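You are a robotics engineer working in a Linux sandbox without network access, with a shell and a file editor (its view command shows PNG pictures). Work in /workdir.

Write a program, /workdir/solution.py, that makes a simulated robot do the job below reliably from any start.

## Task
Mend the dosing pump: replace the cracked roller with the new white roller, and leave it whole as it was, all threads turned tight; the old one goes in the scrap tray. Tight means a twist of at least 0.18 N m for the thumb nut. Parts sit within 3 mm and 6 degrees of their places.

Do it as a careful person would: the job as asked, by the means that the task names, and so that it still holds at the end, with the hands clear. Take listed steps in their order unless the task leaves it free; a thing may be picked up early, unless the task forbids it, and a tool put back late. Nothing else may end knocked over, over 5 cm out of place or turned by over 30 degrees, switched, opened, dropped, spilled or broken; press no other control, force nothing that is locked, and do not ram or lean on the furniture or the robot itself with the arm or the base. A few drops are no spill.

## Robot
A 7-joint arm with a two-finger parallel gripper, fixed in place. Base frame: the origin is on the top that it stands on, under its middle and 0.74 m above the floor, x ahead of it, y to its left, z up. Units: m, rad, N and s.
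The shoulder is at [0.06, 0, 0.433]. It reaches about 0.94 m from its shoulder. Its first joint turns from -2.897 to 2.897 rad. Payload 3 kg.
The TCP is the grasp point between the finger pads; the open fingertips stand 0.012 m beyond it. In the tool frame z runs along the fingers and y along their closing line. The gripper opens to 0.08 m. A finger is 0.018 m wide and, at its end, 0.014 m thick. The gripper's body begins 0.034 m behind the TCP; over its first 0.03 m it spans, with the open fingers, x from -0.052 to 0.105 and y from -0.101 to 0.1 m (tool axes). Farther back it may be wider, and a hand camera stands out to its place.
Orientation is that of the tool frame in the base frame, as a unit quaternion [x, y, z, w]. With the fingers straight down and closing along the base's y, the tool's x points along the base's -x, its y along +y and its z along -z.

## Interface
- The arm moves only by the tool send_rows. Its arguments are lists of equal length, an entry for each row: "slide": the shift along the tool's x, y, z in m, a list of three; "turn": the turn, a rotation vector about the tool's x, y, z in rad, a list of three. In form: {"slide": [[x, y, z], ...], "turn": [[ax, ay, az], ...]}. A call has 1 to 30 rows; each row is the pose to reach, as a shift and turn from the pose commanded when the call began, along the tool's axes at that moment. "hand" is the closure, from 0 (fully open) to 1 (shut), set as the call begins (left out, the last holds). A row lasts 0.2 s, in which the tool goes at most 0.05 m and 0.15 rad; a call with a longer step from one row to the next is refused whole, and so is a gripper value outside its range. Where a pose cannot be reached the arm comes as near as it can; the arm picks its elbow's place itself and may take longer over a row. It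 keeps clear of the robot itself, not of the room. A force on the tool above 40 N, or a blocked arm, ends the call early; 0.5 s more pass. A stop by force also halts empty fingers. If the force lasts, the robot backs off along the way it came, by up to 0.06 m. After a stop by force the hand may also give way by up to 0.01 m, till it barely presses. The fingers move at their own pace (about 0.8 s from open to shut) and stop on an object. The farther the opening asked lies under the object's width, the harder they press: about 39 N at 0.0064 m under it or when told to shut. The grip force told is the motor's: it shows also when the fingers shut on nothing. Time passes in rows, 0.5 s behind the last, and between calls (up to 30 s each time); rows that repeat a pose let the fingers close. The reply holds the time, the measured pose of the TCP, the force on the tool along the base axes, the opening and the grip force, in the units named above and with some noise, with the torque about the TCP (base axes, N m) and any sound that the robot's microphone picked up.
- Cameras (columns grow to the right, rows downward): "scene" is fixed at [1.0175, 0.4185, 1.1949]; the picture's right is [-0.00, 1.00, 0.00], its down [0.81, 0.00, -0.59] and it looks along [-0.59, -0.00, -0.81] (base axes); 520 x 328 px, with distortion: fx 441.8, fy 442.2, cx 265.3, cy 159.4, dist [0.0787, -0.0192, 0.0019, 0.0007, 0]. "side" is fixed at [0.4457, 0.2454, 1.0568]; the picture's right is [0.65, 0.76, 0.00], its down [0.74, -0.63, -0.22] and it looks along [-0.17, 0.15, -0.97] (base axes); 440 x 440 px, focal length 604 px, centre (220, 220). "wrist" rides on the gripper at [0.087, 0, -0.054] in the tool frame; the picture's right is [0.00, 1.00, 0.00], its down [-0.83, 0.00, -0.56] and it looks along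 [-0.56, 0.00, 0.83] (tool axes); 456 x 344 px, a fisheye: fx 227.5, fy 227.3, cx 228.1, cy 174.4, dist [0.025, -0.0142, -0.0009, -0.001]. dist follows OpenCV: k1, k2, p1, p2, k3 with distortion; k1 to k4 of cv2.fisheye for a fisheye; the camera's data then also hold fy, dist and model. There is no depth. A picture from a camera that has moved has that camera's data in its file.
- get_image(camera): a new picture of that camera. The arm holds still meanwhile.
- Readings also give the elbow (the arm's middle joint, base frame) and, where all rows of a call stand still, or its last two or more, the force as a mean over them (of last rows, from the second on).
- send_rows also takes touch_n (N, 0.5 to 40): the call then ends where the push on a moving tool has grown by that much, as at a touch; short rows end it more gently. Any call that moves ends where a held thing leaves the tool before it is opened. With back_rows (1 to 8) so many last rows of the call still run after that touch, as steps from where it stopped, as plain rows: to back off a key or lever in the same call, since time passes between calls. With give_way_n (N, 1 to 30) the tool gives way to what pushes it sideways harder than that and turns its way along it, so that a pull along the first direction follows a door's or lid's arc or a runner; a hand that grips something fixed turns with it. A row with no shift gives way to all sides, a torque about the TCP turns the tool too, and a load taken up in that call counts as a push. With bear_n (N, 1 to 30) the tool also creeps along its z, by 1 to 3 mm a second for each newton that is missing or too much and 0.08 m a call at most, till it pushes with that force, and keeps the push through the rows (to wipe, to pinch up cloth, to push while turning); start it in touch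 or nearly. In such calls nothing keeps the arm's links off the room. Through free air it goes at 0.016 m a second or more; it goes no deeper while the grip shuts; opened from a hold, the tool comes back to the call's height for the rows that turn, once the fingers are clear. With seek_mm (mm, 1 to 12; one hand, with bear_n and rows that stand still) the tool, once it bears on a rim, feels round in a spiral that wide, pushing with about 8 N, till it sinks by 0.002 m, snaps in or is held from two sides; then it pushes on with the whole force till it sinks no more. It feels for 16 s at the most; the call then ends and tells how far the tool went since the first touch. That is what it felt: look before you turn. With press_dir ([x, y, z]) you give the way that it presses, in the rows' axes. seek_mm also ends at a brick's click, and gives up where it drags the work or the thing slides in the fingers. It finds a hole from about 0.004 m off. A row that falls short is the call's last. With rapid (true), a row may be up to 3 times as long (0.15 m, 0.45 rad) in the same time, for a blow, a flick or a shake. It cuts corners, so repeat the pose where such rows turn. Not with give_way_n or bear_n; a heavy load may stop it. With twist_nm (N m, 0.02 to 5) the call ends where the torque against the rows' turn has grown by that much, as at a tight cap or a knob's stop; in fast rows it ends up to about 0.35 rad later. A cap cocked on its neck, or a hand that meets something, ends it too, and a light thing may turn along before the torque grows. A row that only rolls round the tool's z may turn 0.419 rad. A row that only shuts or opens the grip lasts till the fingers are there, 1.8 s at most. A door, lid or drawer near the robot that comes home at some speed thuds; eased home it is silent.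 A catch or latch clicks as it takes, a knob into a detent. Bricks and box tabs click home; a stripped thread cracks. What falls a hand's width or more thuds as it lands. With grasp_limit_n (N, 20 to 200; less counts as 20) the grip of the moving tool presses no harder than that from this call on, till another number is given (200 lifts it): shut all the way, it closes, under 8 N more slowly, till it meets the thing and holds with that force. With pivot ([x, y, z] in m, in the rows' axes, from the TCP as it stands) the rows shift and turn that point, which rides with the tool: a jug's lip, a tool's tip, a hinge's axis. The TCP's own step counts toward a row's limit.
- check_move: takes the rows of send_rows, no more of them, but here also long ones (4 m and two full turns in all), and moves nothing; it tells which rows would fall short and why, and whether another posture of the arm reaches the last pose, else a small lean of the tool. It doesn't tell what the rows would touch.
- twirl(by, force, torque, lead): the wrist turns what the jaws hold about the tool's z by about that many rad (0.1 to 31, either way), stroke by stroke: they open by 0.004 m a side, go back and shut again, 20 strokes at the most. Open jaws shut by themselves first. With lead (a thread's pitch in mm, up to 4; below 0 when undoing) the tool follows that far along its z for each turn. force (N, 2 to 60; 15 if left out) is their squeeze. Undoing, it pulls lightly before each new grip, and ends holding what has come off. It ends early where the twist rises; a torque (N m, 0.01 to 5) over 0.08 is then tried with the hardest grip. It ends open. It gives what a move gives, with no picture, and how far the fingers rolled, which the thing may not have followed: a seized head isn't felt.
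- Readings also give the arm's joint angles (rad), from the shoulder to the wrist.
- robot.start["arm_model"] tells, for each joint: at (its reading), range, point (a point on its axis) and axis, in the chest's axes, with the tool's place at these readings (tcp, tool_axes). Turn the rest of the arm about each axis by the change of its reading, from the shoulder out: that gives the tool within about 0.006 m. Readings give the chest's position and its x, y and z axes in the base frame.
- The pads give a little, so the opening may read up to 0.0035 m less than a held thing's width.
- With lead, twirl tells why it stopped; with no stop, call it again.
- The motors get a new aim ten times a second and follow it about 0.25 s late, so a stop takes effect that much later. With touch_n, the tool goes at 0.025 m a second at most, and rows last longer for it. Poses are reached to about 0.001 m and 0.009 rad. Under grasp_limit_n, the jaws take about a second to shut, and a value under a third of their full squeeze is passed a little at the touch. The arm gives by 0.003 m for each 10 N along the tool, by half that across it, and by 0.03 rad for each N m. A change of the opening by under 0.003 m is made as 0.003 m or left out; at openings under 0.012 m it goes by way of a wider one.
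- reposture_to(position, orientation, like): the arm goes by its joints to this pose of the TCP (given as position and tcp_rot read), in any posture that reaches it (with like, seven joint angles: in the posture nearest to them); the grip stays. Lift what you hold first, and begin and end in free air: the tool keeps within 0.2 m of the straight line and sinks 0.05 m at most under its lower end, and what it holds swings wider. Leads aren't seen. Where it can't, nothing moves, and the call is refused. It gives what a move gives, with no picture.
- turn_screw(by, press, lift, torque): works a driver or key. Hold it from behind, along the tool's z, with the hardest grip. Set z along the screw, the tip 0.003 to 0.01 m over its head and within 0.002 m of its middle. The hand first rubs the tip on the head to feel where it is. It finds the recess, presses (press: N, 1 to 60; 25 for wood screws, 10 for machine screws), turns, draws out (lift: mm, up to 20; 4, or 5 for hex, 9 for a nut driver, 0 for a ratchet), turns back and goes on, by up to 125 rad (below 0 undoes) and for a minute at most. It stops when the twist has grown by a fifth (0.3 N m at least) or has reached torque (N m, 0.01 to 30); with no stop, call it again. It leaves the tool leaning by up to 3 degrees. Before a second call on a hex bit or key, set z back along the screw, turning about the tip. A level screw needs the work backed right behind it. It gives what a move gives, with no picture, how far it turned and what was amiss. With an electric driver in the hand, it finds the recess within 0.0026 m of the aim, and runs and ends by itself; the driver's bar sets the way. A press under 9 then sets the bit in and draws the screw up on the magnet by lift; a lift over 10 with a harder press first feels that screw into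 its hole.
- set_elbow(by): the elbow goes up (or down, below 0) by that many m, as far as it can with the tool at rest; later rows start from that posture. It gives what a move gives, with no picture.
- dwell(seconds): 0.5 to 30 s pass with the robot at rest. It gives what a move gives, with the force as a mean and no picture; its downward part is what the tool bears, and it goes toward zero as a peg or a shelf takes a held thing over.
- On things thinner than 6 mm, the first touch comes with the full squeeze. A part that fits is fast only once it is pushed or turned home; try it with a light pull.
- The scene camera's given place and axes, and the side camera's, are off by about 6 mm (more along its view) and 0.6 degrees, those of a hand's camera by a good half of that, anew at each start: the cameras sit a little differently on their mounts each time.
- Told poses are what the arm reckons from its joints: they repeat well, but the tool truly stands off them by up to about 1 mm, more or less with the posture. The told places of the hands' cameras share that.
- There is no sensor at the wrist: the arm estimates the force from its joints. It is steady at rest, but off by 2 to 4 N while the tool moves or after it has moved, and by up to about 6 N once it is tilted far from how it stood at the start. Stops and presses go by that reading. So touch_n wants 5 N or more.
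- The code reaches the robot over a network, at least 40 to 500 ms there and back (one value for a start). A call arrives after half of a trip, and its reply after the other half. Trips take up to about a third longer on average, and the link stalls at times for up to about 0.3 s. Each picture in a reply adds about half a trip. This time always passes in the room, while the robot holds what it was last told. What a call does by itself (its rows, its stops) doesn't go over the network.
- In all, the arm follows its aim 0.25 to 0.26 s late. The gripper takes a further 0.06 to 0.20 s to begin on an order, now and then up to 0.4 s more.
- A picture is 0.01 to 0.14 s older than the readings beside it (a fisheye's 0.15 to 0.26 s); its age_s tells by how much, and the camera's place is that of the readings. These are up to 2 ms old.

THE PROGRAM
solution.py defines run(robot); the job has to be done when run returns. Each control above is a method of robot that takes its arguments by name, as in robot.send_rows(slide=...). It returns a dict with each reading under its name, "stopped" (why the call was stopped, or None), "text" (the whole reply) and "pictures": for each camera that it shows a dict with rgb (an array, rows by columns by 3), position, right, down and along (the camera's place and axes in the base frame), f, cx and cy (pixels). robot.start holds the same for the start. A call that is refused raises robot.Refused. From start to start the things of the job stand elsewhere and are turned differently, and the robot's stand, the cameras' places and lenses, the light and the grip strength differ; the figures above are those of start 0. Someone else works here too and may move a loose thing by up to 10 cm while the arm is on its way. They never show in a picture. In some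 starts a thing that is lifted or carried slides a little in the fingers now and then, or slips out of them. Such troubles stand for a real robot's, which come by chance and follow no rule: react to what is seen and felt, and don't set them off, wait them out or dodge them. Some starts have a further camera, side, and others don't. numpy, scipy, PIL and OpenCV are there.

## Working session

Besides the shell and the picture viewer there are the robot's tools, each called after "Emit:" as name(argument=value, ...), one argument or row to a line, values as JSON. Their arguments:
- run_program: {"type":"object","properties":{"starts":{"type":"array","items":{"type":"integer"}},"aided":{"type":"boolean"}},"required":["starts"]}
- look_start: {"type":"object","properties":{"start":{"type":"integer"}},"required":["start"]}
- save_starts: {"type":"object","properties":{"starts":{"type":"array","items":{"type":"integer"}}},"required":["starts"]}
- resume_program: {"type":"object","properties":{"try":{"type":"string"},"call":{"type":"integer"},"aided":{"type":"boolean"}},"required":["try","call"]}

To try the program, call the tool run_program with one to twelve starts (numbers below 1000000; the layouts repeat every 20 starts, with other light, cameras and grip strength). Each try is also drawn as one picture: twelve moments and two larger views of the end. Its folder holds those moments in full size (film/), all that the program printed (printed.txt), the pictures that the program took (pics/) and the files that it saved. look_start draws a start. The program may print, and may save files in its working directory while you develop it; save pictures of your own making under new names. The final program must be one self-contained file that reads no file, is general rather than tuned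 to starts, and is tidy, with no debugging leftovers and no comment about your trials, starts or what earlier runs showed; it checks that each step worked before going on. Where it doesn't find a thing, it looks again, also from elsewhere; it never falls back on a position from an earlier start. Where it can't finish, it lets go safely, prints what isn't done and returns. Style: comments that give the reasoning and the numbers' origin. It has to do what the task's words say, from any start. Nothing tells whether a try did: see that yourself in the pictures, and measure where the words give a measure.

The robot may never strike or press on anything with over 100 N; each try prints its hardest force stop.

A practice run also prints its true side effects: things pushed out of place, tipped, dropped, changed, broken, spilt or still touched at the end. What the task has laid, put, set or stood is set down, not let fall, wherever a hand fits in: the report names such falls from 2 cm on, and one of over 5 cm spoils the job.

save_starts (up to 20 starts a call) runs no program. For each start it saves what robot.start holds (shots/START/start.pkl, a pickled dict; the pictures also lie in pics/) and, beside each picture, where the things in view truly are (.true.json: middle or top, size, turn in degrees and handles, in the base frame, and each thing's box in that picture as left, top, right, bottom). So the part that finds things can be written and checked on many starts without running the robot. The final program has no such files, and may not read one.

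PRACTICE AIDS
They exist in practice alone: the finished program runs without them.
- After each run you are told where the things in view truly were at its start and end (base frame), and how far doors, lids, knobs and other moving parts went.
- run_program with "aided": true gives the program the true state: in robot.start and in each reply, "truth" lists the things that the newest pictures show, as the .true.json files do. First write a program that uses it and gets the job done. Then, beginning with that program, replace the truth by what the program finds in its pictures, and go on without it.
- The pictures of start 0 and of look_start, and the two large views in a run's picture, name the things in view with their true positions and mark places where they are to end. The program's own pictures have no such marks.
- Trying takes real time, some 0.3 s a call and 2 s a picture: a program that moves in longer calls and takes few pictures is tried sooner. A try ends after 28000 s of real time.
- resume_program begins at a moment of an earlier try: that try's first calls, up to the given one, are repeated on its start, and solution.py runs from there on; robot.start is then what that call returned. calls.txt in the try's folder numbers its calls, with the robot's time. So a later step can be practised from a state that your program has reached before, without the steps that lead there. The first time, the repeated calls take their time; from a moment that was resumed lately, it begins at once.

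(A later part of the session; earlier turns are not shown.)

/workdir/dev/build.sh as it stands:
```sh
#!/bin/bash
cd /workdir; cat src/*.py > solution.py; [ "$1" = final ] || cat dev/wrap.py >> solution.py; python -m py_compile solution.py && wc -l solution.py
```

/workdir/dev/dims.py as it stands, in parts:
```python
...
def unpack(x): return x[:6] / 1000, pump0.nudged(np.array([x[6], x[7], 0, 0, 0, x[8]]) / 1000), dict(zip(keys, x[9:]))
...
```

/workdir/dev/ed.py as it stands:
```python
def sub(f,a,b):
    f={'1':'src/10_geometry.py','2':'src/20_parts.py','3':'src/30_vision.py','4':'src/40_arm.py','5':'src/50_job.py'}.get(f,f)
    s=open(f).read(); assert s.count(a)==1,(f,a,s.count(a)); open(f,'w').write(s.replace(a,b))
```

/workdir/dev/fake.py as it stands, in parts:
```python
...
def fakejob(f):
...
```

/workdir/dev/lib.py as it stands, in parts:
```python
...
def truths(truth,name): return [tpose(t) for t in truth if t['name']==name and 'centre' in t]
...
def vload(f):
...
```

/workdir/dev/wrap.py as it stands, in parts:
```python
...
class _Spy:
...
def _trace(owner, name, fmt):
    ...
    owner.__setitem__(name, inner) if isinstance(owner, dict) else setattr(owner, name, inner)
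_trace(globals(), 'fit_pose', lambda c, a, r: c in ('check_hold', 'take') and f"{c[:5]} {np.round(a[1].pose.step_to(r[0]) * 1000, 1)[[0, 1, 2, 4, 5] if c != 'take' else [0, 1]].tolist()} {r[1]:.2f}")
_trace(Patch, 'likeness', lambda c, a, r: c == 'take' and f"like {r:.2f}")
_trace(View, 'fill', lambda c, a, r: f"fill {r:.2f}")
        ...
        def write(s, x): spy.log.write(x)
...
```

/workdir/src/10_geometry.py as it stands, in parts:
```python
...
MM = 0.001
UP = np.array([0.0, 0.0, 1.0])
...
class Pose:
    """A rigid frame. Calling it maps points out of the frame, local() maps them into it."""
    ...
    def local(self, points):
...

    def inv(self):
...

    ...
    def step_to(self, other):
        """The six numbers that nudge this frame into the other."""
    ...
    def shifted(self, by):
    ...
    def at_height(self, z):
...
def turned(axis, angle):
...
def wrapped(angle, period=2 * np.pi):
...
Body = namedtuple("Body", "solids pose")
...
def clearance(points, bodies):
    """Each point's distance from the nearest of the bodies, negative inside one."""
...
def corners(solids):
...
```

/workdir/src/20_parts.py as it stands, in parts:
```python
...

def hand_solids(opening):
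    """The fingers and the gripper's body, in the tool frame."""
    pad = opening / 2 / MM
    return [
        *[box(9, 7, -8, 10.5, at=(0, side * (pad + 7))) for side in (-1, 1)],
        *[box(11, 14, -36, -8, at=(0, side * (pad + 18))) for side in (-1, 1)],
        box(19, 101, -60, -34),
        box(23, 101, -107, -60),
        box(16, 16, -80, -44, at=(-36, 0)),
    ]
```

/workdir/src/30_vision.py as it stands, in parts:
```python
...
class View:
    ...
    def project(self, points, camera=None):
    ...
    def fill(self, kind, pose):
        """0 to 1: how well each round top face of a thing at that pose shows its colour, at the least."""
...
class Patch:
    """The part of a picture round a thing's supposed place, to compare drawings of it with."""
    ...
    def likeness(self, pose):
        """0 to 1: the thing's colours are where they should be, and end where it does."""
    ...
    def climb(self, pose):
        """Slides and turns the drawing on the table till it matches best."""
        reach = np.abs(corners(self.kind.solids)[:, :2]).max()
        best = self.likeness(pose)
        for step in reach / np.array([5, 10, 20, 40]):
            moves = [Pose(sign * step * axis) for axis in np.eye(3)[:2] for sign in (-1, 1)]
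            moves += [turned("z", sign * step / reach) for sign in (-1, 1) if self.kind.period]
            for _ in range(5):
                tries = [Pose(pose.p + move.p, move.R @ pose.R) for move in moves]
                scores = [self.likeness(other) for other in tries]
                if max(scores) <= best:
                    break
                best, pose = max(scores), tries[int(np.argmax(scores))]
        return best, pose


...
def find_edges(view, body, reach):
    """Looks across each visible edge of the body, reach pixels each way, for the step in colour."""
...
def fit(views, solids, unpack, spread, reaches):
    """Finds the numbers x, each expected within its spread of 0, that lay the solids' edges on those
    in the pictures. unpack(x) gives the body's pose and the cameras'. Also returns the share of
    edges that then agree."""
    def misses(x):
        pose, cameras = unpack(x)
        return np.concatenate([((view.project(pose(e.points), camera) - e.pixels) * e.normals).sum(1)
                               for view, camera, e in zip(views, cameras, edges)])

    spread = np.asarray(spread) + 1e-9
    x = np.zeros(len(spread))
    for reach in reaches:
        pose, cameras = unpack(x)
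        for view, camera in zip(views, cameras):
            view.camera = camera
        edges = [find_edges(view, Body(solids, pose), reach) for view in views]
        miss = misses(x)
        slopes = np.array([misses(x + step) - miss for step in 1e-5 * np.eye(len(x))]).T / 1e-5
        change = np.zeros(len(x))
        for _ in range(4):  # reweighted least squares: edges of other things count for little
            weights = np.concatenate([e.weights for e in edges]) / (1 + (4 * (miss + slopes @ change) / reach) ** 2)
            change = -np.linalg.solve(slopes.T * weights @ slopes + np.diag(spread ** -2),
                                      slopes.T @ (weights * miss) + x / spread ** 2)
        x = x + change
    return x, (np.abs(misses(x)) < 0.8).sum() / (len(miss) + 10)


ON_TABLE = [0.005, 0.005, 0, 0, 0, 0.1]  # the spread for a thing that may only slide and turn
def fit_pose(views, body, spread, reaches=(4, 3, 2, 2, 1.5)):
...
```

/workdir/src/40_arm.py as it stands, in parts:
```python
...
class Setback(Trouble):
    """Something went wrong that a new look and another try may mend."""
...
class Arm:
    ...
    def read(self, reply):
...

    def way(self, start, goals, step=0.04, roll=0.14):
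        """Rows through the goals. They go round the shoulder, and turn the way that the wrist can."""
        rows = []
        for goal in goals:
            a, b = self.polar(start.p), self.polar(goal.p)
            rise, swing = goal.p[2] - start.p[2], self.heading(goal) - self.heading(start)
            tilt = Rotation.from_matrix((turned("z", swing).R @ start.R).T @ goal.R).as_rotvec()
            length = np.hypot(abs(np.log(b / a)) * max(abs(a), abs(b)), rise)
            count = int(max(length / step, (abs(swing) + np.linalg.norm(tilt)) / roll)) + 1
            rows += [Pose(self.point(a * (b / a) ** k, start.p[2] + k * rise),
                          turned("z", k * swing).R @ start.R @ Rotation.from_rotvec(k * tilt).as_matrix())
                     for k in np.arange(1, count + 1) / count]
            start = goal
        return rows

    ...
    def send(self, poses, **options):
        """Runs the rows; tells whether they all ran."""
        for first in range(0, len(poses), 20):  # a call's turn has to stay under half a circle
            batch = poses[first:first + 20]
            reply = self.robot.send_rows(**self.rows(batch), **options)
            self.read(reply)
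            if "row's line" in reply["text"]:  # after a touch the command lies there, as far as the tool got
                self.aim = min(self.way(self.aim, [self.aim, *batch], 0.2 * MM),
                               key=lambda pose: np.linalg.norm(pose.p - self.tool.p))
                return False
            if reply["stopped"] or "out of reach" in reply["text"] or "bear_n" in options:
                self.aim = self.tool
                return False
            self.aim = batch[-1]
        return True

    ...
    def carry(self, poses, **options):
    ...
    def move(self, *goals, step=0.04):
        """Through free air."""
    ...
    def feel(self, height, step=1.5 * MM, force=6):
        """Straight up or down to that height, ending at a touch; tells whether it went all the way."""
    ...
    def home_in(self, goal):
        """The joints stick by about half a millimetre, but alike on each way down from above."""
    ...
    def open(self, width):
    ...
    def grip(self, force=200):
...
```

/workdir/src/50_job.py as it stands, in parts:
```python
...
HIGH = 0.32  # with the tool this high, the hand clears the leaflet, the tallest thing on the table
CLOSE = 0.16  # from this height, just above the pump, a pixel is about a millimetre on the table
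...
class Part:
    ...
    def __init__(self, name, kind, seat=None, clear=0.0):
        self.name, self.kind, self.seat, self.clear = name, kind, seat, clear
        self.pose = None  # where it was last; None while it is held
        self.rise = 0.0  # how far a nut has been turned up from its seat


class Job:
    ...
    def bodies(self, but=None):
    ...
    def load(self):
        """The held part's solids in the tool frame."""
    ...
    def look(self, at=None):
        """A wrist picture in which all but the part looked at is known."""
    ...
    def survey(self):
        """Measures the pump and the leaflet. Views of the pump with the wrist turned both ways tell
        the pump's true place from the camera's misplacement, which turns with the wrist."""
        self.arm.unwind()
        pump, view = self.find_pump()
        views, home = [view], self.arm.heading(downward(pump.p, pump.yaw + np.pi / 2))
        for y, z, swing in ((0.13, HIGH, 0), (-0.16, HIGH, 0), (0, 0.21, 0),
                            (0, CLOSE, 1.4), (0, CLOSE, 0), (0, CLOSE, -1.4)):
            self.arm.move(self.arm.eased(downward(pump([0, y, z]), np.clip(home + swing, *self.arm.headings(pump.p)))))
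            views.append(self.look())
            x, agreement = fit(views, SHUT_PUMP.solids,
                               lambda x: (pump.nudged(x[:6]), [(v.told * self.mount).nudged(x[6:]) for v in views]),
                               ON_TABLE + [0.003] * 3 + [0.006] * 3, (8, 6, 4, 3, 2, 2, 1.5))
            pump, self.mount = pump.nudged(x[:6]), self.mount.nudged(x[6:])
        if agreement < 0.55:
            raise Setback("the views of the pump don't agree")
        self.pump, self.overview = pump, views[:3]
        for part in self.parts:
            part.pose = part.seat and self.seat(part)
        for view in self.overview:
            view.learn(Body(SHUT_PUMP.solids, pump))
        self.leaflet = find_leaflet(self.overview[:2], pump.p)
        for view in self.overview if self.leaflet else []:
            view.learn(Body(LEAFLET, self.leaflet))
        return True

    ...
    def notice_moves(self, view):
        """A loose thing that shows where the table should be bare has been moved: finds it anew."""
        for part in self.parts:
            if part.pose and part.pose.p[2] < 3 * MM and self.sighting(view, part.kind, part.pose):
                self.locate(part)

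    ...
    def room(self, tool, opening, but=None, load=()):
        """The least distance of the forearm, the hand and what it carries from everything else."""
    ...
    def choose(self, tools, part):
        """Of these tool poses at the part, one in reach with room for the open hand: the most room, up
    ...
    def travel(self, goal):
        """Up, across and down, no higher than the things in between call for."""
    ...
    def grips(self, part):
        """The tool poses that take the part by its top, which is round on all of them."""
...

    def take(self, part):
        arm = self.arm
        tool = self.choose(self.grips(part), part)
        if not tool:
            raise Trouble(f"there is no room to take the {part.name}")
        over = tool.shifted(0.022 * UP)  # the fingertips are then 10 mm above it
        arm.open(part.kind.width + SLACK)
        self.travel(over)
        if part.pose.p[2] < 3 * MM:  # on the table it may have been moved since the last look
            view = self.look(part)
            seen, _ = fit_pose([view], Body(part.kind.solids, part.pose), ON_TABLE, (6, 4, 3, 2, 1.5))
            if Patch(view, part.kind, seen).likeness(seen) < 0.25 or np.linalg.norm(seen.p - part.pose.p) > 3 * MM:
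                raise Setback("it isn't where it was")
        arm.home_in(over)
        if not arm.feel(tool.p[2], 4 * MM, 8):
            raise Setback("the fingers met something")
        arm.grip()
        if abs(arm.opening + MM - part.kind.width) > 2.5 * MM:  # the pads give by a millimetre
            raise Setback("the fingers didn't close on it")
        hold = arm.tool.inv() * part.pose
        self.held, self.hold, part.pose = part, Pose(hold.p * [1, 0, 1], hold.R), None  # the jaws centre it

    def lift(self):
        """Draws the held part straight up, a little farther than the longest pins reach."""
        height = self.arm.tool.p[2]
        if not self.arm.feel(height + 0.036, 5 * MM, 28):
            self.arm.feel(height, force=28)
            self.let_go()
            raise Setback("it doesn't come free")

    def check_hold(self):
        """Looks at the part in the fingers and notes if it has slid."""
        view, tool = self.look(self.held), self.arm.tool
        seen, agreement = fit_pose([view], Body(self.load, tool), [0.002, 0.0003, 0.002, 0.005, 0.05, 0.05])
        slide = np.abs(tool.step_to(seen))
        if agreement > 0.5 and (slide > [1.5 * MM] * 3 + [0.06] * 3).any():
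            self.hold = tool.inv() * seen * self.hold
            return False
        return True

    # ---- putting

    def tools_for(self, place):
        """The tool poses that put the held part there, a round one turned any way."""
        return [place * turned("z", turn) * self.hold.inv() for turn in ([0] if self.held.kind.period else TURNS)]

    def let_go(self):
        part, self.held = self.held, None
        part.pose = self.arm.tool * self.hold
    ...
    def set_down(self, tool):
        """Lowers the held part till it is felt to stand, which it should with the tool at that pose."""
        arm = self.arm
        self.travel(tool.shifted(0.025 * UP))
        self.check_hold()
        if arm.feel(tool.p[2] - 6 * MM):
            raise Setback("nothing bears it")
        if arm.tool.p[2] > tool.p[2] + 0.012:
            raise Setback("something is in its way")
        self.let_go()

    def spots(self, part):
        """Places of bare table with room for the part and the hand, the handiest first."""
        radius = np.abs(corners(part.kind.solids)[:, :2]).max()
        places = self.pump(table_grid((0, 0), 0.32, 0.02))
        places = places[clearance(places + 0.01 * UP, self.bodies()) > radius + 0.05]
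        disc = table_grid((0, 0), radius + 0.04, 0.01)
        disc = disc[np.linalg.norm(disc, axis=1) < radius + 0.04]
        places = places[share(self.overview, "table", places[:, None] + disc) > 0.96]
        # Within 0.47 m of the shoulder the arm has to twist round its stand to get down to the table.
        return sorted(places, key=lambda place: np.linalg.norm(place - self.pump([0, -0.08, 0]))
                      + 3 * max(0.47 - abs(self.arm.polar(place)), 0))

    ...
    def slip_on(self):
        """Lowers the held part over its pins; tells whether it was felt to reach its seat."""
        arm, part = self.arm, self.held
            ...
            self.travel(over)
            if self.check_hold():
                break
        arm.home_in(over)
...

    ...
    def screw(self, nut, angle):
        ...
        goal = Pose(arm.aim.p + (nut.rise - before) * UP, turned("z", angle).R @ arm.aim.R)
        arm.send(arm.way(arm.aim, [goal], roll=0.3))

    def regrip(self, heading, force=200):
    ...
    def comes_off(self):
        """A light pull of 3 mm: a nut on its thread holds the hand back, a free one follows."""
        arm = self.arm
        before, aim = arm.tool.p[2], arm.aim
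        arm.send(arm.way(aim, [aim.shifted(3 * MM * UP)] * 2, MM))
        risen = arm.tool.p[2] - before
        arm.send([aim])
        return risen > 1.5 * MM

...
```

```bash
cd /workdir && python - <<'E'
exec(open('dev/ed.py').read())
# per-view agreement
sub('3','''    def misses(x):
        pose, cameras = unpack(x)
        return np.concatenate([((view.project(pose(e.points), camera) - e.pixels) * e.normals).sum(1)
                               for view, camera, e in zip(views, cameras, edges)])
''','''    def misses(x):
        pose, cameras = unpack(x)
        return [((view.project(pose(e.points), camera) - e.pixels) * e.normals).sum(1)
                for view, camera, e in zip(views, cameras, edges)]
''')
sub('3','''        miss = misses(x)
        slopes = np.array([misses(x + step) - miss for''','''        miss = np.hstack(misses(x))
        slopes = np.array([np.hstack(misses(x + step)) - miss for''')
sub('3','''    return x, (np.abs(misses(x)) < 0.8).sum() / (len(miss) + 10)''','''    return x, min((np.abs(miss) < 0.8).sum() / (len(miss) + 10) for miss in misses(x))''')
sub('3','''    edges that then agree."""''','''    edges that then agree in the worst picture."""''')
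sub('5','''        for y, z, swing in ((0.13, HIGH, 0), (-0.16, HIGH, 0), (0, 0.21, 0),
                            (0, CLOSE, 1.4), (0, CLOSE, 0), (0, CLOSE, -1.4)):''','''        # The swings grow step by step, so that each view is foreseen to within a few pixels.
        for y, z, swing in ((0.13, HIGH, 0), (-0.16, HIGH, 0), (0, 0.28, -0.3), (0, 0.21, 0.5),
                            (0, CLOSE, 1.4), (0, CLOSE, 0), (0, CLOSE, -1.4)):''')
sub('5','if agreement < 0.55:','if agreement < 0.5:')
# one call per feel
sub('4','step=0.04, roll=0.14):','step=0.04, roll=0.1):')
sub('4','''        for first in range(0, len(poses), 20):  # a call's turn has to stay under half a circle
            batch = poses[first:first + 20]''','''        for first in range(0, len(poses), 30):  # at 0.1 rad a row, a call's turn stays under half a circle
            batch = poses[first:first + 30]''')
s=open('src/50_job.py').read()
a=s.index('        if part.pose.p[2] < 3 * MM:  # on the table it may'); b=s.index('    def lift(self):')
sub('5',s[a:b],'''        if part.on_table and not self.still_there(part):
            raise Setback("it isn't where it was")
        arm.home_in(over)
        perch = 0.0
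        if not arm.feel(tool.p[2], 2 * MM, 8):  # it may lie higher than it should, on something
            arm.move(arm.aim.shifted(3 * MM * UP))
            perch = arm.tool.p[2] - tool.p[2]
        arm.grip()
        if abs(arm.opening + MM - part.kind.width) > 2.5 * MM:  # the pads give by a millimetre
            raise Setback("the fingers didn't close on it")
        hold = arm.tool.inv() * part.pose.shifted(perch * UP)
        self.held, self.hold, part.pose = part, Pose(hold.p * [1, 0, 1], hold.R), None  # the jaws centre it

''')
sub('5','''    def take(self, part):''','''    def still_there(self, part):
        """A last look from close by, as someone may have moved it. The hand's shadow can fool this look,
        so it is not believed twice about a place where the part was seen from above in between."""
        view, doubted = self.look(part), part.doubted
        seen, _ = fit_pose([view], Body(part.kind.solids, part.pose), ON_TABLE, (6, 4, 3, 2, 1.5))
        if view.fill(part.kind, seen) > 0.3 and np.linalg.norm(seen.p - part.pose.p) < 3 * MM:
            return True
        part.doubted = part.pose
        return doubted and np.linalg.norm(doubted.p - part.pose.p) < 3 * MM

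    def take(self, part):''')
sub('5','''        self.rise = 0.0  # how far a nut has been turned up from its seat
''','''        self.doubted = None  # where a close look has missed it
        self.rise = 0.0  # how far a nut has been turned up from its seat

    @property
    def on_table(self):
        return self.pose is not None and self.pose.p[2] < 3 * MM
''')
sub('5','if part.pose and part.pose.p[2] < 3 * MM and self.sighting','if part.on_table and self.sighting')
s=open('src/50_job.py').read()
a=s.index('    def check_hold(self):'); b=s.index('    # ---- putting')
sub('5',s[a:b],'''    def has_slid(self):
        """Looks at the part in the fingers, where it may have sunk or twisted, and corrects the hold."""
        view, kind = self.look(self.held), self.held.kind
        supposed = self.arm.tool * self.hold
        seen = find_held(view, kind, supposed)
        *_, sunk, _, _, twisted = np.abs(supposed.step_to(seen))
        if sunk < 2 * MM and twisted * radius_of(kind) < MM:  # the measurement is no better than that
            return False
        self.hold = self.arm.tool.inv() * seen
        return True

''')
sub('5','''            if self.check_hold():
                break''','''            if not self.has_slid():
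                break''')
sub('5','''        self.travel(tool.shifted(0.025 * UP))
        self.check_hold()
        if arm.feel(tool.p[2] - 6 * MM):''','''        self.travel(tool.shifted(0.018 * UP))
        if arm.feel(tool.p[2] - 0.01, MM):''')
sub('5','''radius = np.abs(corners(part.kind.solids)[:, :2]).max()''','radius = radius_of(part.kind)')
sub('3','''reach = np.abs(corners(self.kind.solids)[:, :2]).max()''','reach = radius_of(self.kind)')
sub('2','''def hand_solids(opening):''','''def radius_of(kind):
    return np.abs(corners(kind.solids)[:, :2]).max()


def hand_solids(opening):''')
open('src/30_vision.py','a').write('''

def find_held(view, kind, pose):
    """The pose of a thing in the fingers. The pads keep it upright and in their middle, which leaves
    a twist and a sinking; these are tried in steps of 2 mm or less, by edges and colours together."""
    twists = np.arange(-0.5, 0.5, 2 * MM / radius_of(kind)) if kind.period else [0]
    guesses = [pose * turned("z", twist) * Pose(-sunk * MM * UP) for twist in twists for sunk in (0, 1.5, 3, 4.5, 6)]
    patch = Patch(view, kind, pose)
    best = max(guesses, key=lambda at: find_edges(view, Body(kind.solids, at), 1).weights.sum() * patch.likeness(at))
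    spread = [0.3 * MM, 0.3 * MM, 2 * MM, 0, 0, 0.05 if kind.period else 0]
    return fit_pose([view], Body(kind.solids, best), spread, (3, 2, 1.5, 1.5))[0]
''')
sub('5','''        """A light pull of 3 mm: a nut on its thread holds the hand back, a free one follows."""
        arm = self.arm
        before, aim = arm.tool.p[2], arm.aim
        arm.send(arm.way(aim, [aim.shifted(3 * MM * UP)] * 2, MM))''','''        """A pull of 4 mm, about 10 N: a nut on its thread holds the hand back, a free one follows."""
        arm = self.arm
        arm.grip()
        before, aim = arm.tool.p[2], arm.aim
        arm.send(arm.way(aim, [aim.shifted(4 * MM * UP)] * 2, MM))''')
sub('5','return risen > 1.5 * MM','return risen > 2 * MM')
sub('5','''        arm.send(arm.way(arm.aim, [goal], roll=0.3))
''','''        if not arm.carry(arm.way(arm.aim, [goal], roll=0.3)):
            self.let_go()
            raise Setback("the hand was stopped in its turn")
''')
sub('dev/wrap.py',"c in ('check_hold', 'take') and f\"{c[:5]} {np.round(a[1].pose.step_to(r[0]) * 1000, 1)[[0, 1, 2, 4, 5] if c != 'take' else [0, 1]].tolist()} {r[1]:.2f}\")","c == 'still_there' and f\"take {np.round(a[1].pose.step_to(r[0]) * 1000, 1)[:2].tolist()}\")")
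sub('dev/wrap.py','''_trace(Patch, 'likeness', lambda c, a, r: c == 'take' and f"like {r:.2f}")''','''_trace(globals(), 'find_held', lambda c, a, r: f"held {np.round(a[2].step_to(r) * [1e3, 1e3, 1e3, 1, 1, 57.3], 1)[[0, 1, 2, 5]].tolist()}")
_trace(globals(), 'fit', lambda c, a, r: c == 'survey' and f"agree {r[1]:.2f}")''')
E
cat > dev/t_hold.py <<'E'
exec(open('/workdir/dev/lib.py').read())
N={'cover':'pump cover','spider':'roller spider','new roller':'white roller'}
rng=np.random.default_rng(1); R={}
for f in sorted(glob.glob('runs/01[2356]_*/v*.pkl')):
    if 'start34' in f: continue
    p=load(f)
    if 'slip_on' not in p['st']: continue
    v=vload(f); e=v.tool*v.hold; k=v.kind
    T=min(truths(p['truth'],N.get(v.name,'thumb nut')),key=lambda q:np.linalg.norm(q.p-e.p)); dy=wrapped(T.yaw-e.yaw)*(k.period>0)
    ref=(e*turned('z',dy if abs(dy)>.025 else 0)).at_height(T.p[2])
    g=e if abs(dy)>.025 else e*turned('z',rng.uniform(-.25,.25)*(k.period>0))*Pose([0,0,rng.uniform(0,.004)*rng.integers(2)])
    st=ref.step_to(find_held(v,k,g)); st[:3]=v.tool.R.T@ref.R@st[:3]; R.setdefault(v.name[-6:],[]).append((st*[1e3,1e3,1e3,1,1,57.3])[[0,1,2,5]])
for n,o in R.items(): print(n,len(o),*np.percentile(o,[0,10,50,90,100],axis=0).T)
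E
python dev/t_hold.py
```

```text
roller 21 [-0.16 -0.13 -0.08 -0.01  0.04] [-0.24 -0.12  0.03  0.17  0.28] [-1.51 -1.27 -0.82 -0.45 -0.22] [-0. -0. -0.  0.  0.]
spider 21 [-0.19 -0.13 -0.03  0.11  0.24] [-0.2  -0.19 -0.05  0.07  0.08] [-1.26 -1.08 -0.58  0.04  0.17] [-2.01 -1.82  0.12  1.04  2.12]
cover 22 [-0.24 -0.01  0.14  0.33  0.41] [-0.32 -0.15  0.02  0.24  0.38] [-3.04 -1.65 -1.24 -0.6  -0.48] [-0.44 -0.29 -0.03  0.32  0.55]
mb nut 38 [-0.06 -0.03  0.01  0.03  0.05] [-0.11 -0.08 -0.02  0.08  0.1 ] [-1.13 -0.82 -0.42  0.09  0.18] [-0. -0.  0.  0.  0.]
```

```bash
cd /workdir && cat > dev/t_map.py <<'E'
exec(open('/workdir/dev/fake.py').read())
from multiprocessing import Pool
r=sys.argv[1]
f=[f for f in sorted(glob.glob(f'runs/{r}/v*.pkl')) if load(f)['st'].startswith('take')][0]
j,v=fakejob(f); L=j.pump.inv()*j.leaflet; print(L.p,L.yaw,j.pump.local(j.arm.shoulder))
def cell(xy):
    j.new.pose=j.pump*Pose([*xy,0])
    if clearance(j.new.pose([[0,0,.003],[0,0,.02]]),j.bodies(j.new)).min()<.02 or j.leaflet.local(j.new.pose.p)[1]>0 and abs(j.leaflet.local(j.new.pose.p)[0])<.21: return '#'
    t=j.choose(j.grips(j.new),j.new)
    if not t: return 'X'
    rm=j.room(t,.031,j.new); l=np.hypot(*t.R[:2,2])
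    return '!' if rm<.002 else '.' if l<.01 else str(int(l*10))
xs=np.arange(-.22,.221,.02); t0=time.time()
with Pool(2) as P:
    for y in np.arange(.195,-.09,-.02): print('%5.0f '%(y*1000)+' '.join(P.map(cell,[(x,y) for x in xs])))
print(time.time()-t0)
E
python - <<'E'
exec(open('/workdir/dev/lib.py').read())
o={}
for d in sorted(glob.glob('runs/01[2356]_*')):
    fs=sorted(glob.glob(d+'/v*.pkl'))
    if len(fs)<10: continue
    p=load(fs[-1]); L=Pose(*p['leaflet']); o[int(d.split('start')[1])%20]=round(-L.local(p['pump'][0])[1],3)
print({k:float(o[k]) for k in sorted(o)})
E
OMP_NUM_THREADS=1 python dev/t_map.py 016_start35
```

```text
{0: 0.104, 1: 0.209, 2: 0.086, 3: 0.159, 4: 0.214, 5: 0.149, 6: 0.204, 7: 0.082, 8: 0.159, 9: 0.172, 10: 0.245, 11: 0.13, 12: 0.083, 13: 0.089, 14: 0.138, 15: 0.125, 16: 0.2, 17: 0.127, 18: 0.18, 19: 0.134}
[0.08 0.12 0.  ] -0.04175696251271194 [-0.41 -0.27  0.43]
  195 . . . X # # # # # # # # # # # # # # # # # # #
  175 . . 2 4 # # # # # # # # # # # # # # # # # # #
  155 . . . 2 # # # # # # # # # # # # # # # # # # #
  135 . . . . # # # # # # # # # # # # # # # # # # #
  115 . . . . . # # # # # # # # # # # # # # # # # #
   95 . . . . . . . . . X X ! ! . . . . . . . . . .
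   75 . . . . . . . . 4 2 4 4 ! . 2 2 . . . . . . .
   55 . . . . . . . # # # # # # # # # . . . . . . .
   35 . . . . . . 2 # # # # # # # # # 2 . . . . . .
   15 . . . . . # # # # # # # # # # # # # . # # # .
   -5 . . . . . # # # # # # # # # # # # # . # # # .
  -25 . . . . . . # # # # # # # # # # # . . # # # .
  -45 . . . . . . . # # # # # # # # # . . . . 2 . .
  -65 . . . . . . . # # # # # # # # # . . # # # . .
  -85 . . . . . . . . . ! ! 4 4 # # # ! 2 # # # . .
51.50713086128235
```

```bash
cd /workdir && ls && wc -l src/* && cat dev/build.sh && cat src/00_head.py src/10_geometry.py src/20_parts.py
```

```text
__pycache__
dev
pics
runs
shots
solution.py
src
start0
v
    8 src/00_head.py
  157 src/10_geometry.py
   95 src/20_parts.py
  270 src/30_vision.py
  157 src/40_arm.py
  546 src/50_job.py
 1233 total
#!/bin/bash
cd /workdir; cat src/*.py > solution.py; [ "$1" = final ] || cat dev/wrap.py >> solution.py; python -m py_compile solution.py && wc -l solution.py
"""Mends the dosing pump: swaps its cracked roller for the new white one.

The pump is found in the pictures, and the wrist camera is calibrated on it. The thumb nuts, the
cover and the roller spider come off and are set down on bare table; the cracked roller goes into
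the scrap tray; the new roller, the spider, the cover and the nuts go on, and each nut is turned
until its twist is felt. Every loose thing is looked at afresh just before it is handled, and again
in the fingers before it is fitted.
"""
from collections import namedtuple
from contextlib import suppress
from functools import cached_property, partial

import cv2
import numpy as np
from scipy.spatial.transform import Rotation

MM = 0.001
UP = np.array([0.0, 0.0, 1.0])
TURNS = np.linspace(0, 2 * np.pi, 40, endpoint=False)
RING = np.c_[np.cos(TURNS), np.sin(TURNS), 0 * TURNS]


# ------------------------------------------------------------------ geometry

class Pose:
    """A rigid frame. Calling it maps points out of the frame, local() maps them into it."""

    def __init__(self, p=(0, 0, 0), R=np.eye(3)):
        self.p, self.R = np.array(p, float), np.array(R, float)

    def __call__(self, points):
        return np.asarray(points) @ self.R.T + self.p

    def __mul__(self, other):
        return Pose(self(other.p), self.R @ other.R)

    def local(self, points):
        return (np.asarray(points) - self.p) @ self.R

    def inv(self):
        return Pose(-self.p @ self.R, self.R.T)

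    def nudged(self, step):
        """Moved by a shift and a rotation vector (six numbers) in its own axes."""
        return self * Pose(step[:3], Rotation.from_rotvec(step[3:]).as_matrix())

    def step_to(self, other):
        """The six numbers that nudge this frame into the other."""
        return np.r_[self.local(other.p), Rotation.from_matrix(self.R.T @ other.R).as_rotvec()]

    def shifted(self, by):
        return Pose(self.p + by, self.R)

    def at_height(self, z):
        return Pose([*self.p[:2], z], self.R)

    @property
    def yaw(self):
        """Taken from the y axis, which stays level on a tool that leans."""
        return np.arctan2(-self.R[0, 1], self.R[1, 1])


def turned(axis, angle):
    return Pose(R=Rotation.from_euler(axis, angle).as_matrix())


def wrapped(angle, period=2 * np.pi):
    return (angle + period / 2) % period - period / 2


def table_grid(middle, half, step):
    steps = np.arange(-half, half + step / 2, step)
    return np.stack(np.meshgrid(middle[0] + steps, middle[1] + steps, [0.0]), -1).reshape(-1, 3)


# Everything is modelled by upright cylinders and boxes. tone is the colour class (None: it only
# hides what is behind it); edges names the outlines worth measuring: top, sides and bottom.
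Solid = namedtuple("Solid", "frame half round tone edges")
Body = namedtuple("Body", "solids pose")


def box(hx, hy, z0, z1, tone=None, edges="", at=(0, 0), yaw=0.0):
    """Half sizes, heights and place in mm."""
    frame = Pose(MM * np.array([*at, (z0 + z1) / 2])) * turned("z", yaw)
    return Solid(frame, MM * np.array([hx, hy, (z1 - z0) / 2]), False, tone, edges)


def cylinder(radius, z0, z1, tone=None, edges="", at=(0, 0)):
    return box(radius, radius, z0, z1, tone, edges, at)._replace(round=True)


def placed(solids, pose):
    return [solid._replace(frame=pose * solid.frame) for solid in solids]


def cast(eye, rays, body, shrink=0.0):
    """For each ray from the eye: at which multiple of it the body is met, and which solid."""
    depth, which = np.full(len(rays), np.inf), np.full(len(rays), -1)
    for i, solid in enumerate(body.solids):
        frame, half = body.pose * solid.frame, np.maximum(solid.half - shrink, 0)
        o, d = frame.local(eye), (rays @ frame.R).T + 1e-12
        near, far = 0.0, depth
        if solid.round:
            a, b = d[0] ** 2 + d[1] ** 2, o[0] * d[0] + o[1] * d[1]
            root = np.sqrt(np.maximum(b * b - a * (o[0] ** 2 + o[1] ** 2 - half[0] ** 2), 0))
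            near, far = np.maximum((-b - root) / a, near), np.minimum((root - b) / a, far)
        for k in (2,) if solid.round else (0, 1, 2):
            t0, t1 = (-half[k] - o[k]) / d[k], (half[k] - o[k]) / d[k]
            near, far = np.maximum(near, np.minimum(t0, t1)), np.minimum(far, np.maximum(t0, t1))
        hit = near < far
        depth[hit], which[hit] = near[hit], i
    return depth, which


def clearance(points, bodies):
    """Each point's distance from the nearest of the bodies, negative inside one."""
    least = np.full(len(points), np.inf)
    for body in bodies:
        for solid in body.solids:
            x, y, z = np.abs((body.pose * solid.frame).local(points)).T
            hx, hy, hz = solid.half
            out = np.array([np.hypot(x, y) - hx, z - hz] if solid.round else [x - hx, y - hy, z - hz])
            gap = np.linalg.norm(np.maximum(out, 0), axis=0) + np.minimum(out.max(0), 0)
            least = np.minimum(least, gap)
    return least


def corners(solids):
    signs = np.array([(x, y, z) for x in (-1, 1) for y in (-1, 1) for z in (-1, 1)])
    return np.vstack([solid.frame(signs * solid.half) for solid in solids])


def skin(solids, spacing=7 * MM):
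    """Points all over the solids' surfaces."""
    points = []
    for solid in solids:
        grid = np.meshgrid(*[np.linspace(-1, 1, int(2 * half / spacing) + 2) for half in solid.half])
        cube = np.stack(grid, -1).reshape(-1, 3)
        cube = cube[np.abs(cube).max(1) == 1]
        if solid.round:
            cube[:, :2] *= (np.abs(cube[:, :2]).max(1) / (np.hypot(*cube[:, :2].T) + 1e-12))[:, None]
        points.append(solid.frame(cube * solid.half))
    return np.vstack(points)


def outline(body, eye):
    """Points on the body's edges as seen from the eye, and the edges' directions, in its frame."""
    points, tangents = [], []
    line = np.linspace(-0.8, 0.8, 14)[:, None]
    for solid in body.solids:
        runs = []
        for z in [z for z, name in ((UP, "t"), (-UP, "b")) if name in solid.edges]:
            if solid.round:
                runs.append((RING + z, np.cross(UP, RING)))
            else:
                runs += [(o + z + line * np.cross(UP, o), np.cross(UP, o)) for o in RING[::10]]
        if "s" in solid.edges:  # where the lines of sight graze a cylinder
            x, y, _ = (body.pose * solid.frame).local(eye)
            spread = np.arccos(min(solid.half[0] / np.hypot(x, y), 1))
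            runs += [([np.cos(a), np.sin(a), 0] + line * UP, UP)
                     for a in np.arctan2(y, x) + np.array([-spread, spread])]
        for run, tangent in runs:
            points.append(solid.frame(run * solid.half))
            tangents.append(np.broadcast_to(tangent, run.shape) @ solid.frame.R.T)
    return np.vstack(points), np.vstack(tangents)


# ------------------------------------------------------------------ the things of the job
# Sizes are those of this make of pump, in mm. The pump's frame lies on the table under the shaft,
# x along the studs and y away from the tube clamps. A loose thing's frame is the middle of its foot.

STUDS = [(-66, 0), (66, 0)]
PIN_ANGLES = np.radians([90, 210, 330])
PINS = [(24 * np.cos(a), 24 * np.sin(a)) for a in PIN_ANGLES]

HOUSING = [
    box(77.7, 54.7, 0, 47.7, "white", "t"),  # up to its rounded edge
    box(75, 52, 47, 51, "white"),
    box(101, 14, 0, 8),  # the lugs that bolt it down
    cylinder(49.7, 51.2, 55, "blue", "b"),
    cylinder(48, 55, 68.2, "blue", "t"),
    cylinder(40.9, 55, 68.3, None, "t"),  # the well that the rollers run in
    cylinder(3, 60, 100),  # shaft
    *[cylinder(3, 60, 94, at=pin) for pin in PINS],
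    *[cylinder(7.6, 51.2, 106.7, "blue", "tsb", stud) for stud in STUDS],
    *[cylinder(3, 106.7, 125, at=stud) for stud in STUDS],
    *[box(5.8, 4, 50, 68.2, "blue", "t", (x, -54.1)) for x in (-16, 16)],
    *[box(3.5, 15, 60, 67, at=(x, -54)) for x in (-16, 16)],  # tube ends
]

# tone: the colour to look for; mark: the height (m) of the patch that shows it; period: the turn
# after which it looks the same (0: round); top, width: of what the fingers take hold of, in m.
Kind = namedtuple("Kind", "solids tone mark period top width", defaults=(0, 0))

NUT = Kind([
    cylinder(13.3, 6.5, 16, "black", "tsb"),
    cylinder(7, 0, 6.5, "black"),
    cylinder(3.5, 15, 16.1),
], "black", 0.012, 0, 0.016, 0.027)
COVER = Kind([
    cylinder(14.7, 43.2, 58, "blue", "tsb"),  # knob
    cylinder(47.3, 0, 42.2),  # clear
    *[cylinder(10.1, 37.8, 42, "blue", "tb", stud) for stud in STUDS],
    *[cylinder(4, 41, 42.1, None, "t", stud) for stud in STUDS],
    *[box(10, 10.1, 37.8, 42, "blue", at=(x, 0)) for x in (-56, 56)],
], "blue", 0.052, np.pi, 0.058, 0.030)
SPIDER = Kind([
    cylinder(10.8, 0, 18, "black", "tsb"),
    cylinder(4, 17, 18.1, None, "t"),
    *[cylinder(7.7, 0, 5.2, "black", "tb", pin) for pin in PINS],
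    *[cylinder(4, 4, 5.3, None, "t", pin) for pin in PINS],
    *[box(6, 3.5, 0, 5.2, "black", at=0.6 * np.array(pin), yaw=a) for pin, a in zip(PINS, PIN_ANGLES)],
], "black", 0.007, 2 * np.pi / 3, 0.0205, 0.022)
NEW_ROLLER, OLD_ROLLER = (Kind([
    cylinder(10, 0, 26, tone, "tsb"),
    cylinder(4, -0.1, 26.1, None, "tb"),
], tone, 0.013, 0, 0.026, 0.020) for tone in ("white", "brown"))
TRAY = Kind([
    box(55, 45, 0, 4, "red"),
    *[box(2, 45, 0, 22, "red", "t", (x, 0)) for x in (-53, 53)],
    *[box(55, 2, 0, 22, "red", "t", (0, y)) for y in (-43, 43)],
], "red", 0.011, np.pi)

# The leaflet is an A3 card that leans back by 28 degrees from its foot line, on a prop like it.
LEANING = turned("x", np.radians(90 - 28))
LEAFLET = placed([box(210, 149, -2, 0, "white", "t", (0, 149)), box(210, 100, -150, -2, at=(0, 100))], LEANING)

NUT_SEATS = [Pose(MM * np.array([*stud, 111])) for stud in STUDS]
COVER_SEAT = Pose([0, 0, 0.069])
SPIDER_SEAT = Pose([0, 0, 0.086])
ROLLER_SEATS = [Pose(MM * np.array([*pin, 60])) for pin in PINS]
SHUT_PUMP = Kind([
    *HOUSING,
    *placed(COVER.solids, COVER_SEAT),
    *placed(NUT.solids, NUT_SEATS[0]),
    *placed(NUT.solids, NUT_SEATS[1]),
], "blue", 0.121, np.pi)

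STAND = Body([box(172, 172, 0, 100, at=(10, 35)), cylinder(40, 100, 1000, at=(-115, 165))], Pose())  # with mast
CAMERA_AND_WRIST = [  # in the tool frame
    *placed([box(14.5, 12, -12, 12)], Pose([0.092, 0, -0.066]) * turned("y", -0.59)),
    box(32, 8, -98, -72, at=(52, 0)),
    cylinder(45, -220, -107),
]


def radius_of(kind):
    return np.abs(corners(kind.solids)[:, :2]).max()


def hand_solids(opening):
    """The fingers and the gripper's body, in the tool frame."""
    pad = opening / 2 / MM
    return [
        *[box(9, 7, -8, 10.5, at=(0, side * (pad + 7))) for side in (-1, 1)],
        *[box(11, 14, -36, -8, at=(0, side * (pad + 18))) for side in (-1, 1)],
        box(19, 101, -60, -34),
        box(23, 101, -107, -60),
        box(16, 16, -80, -44, at=(-36, 0)),
    ]
```

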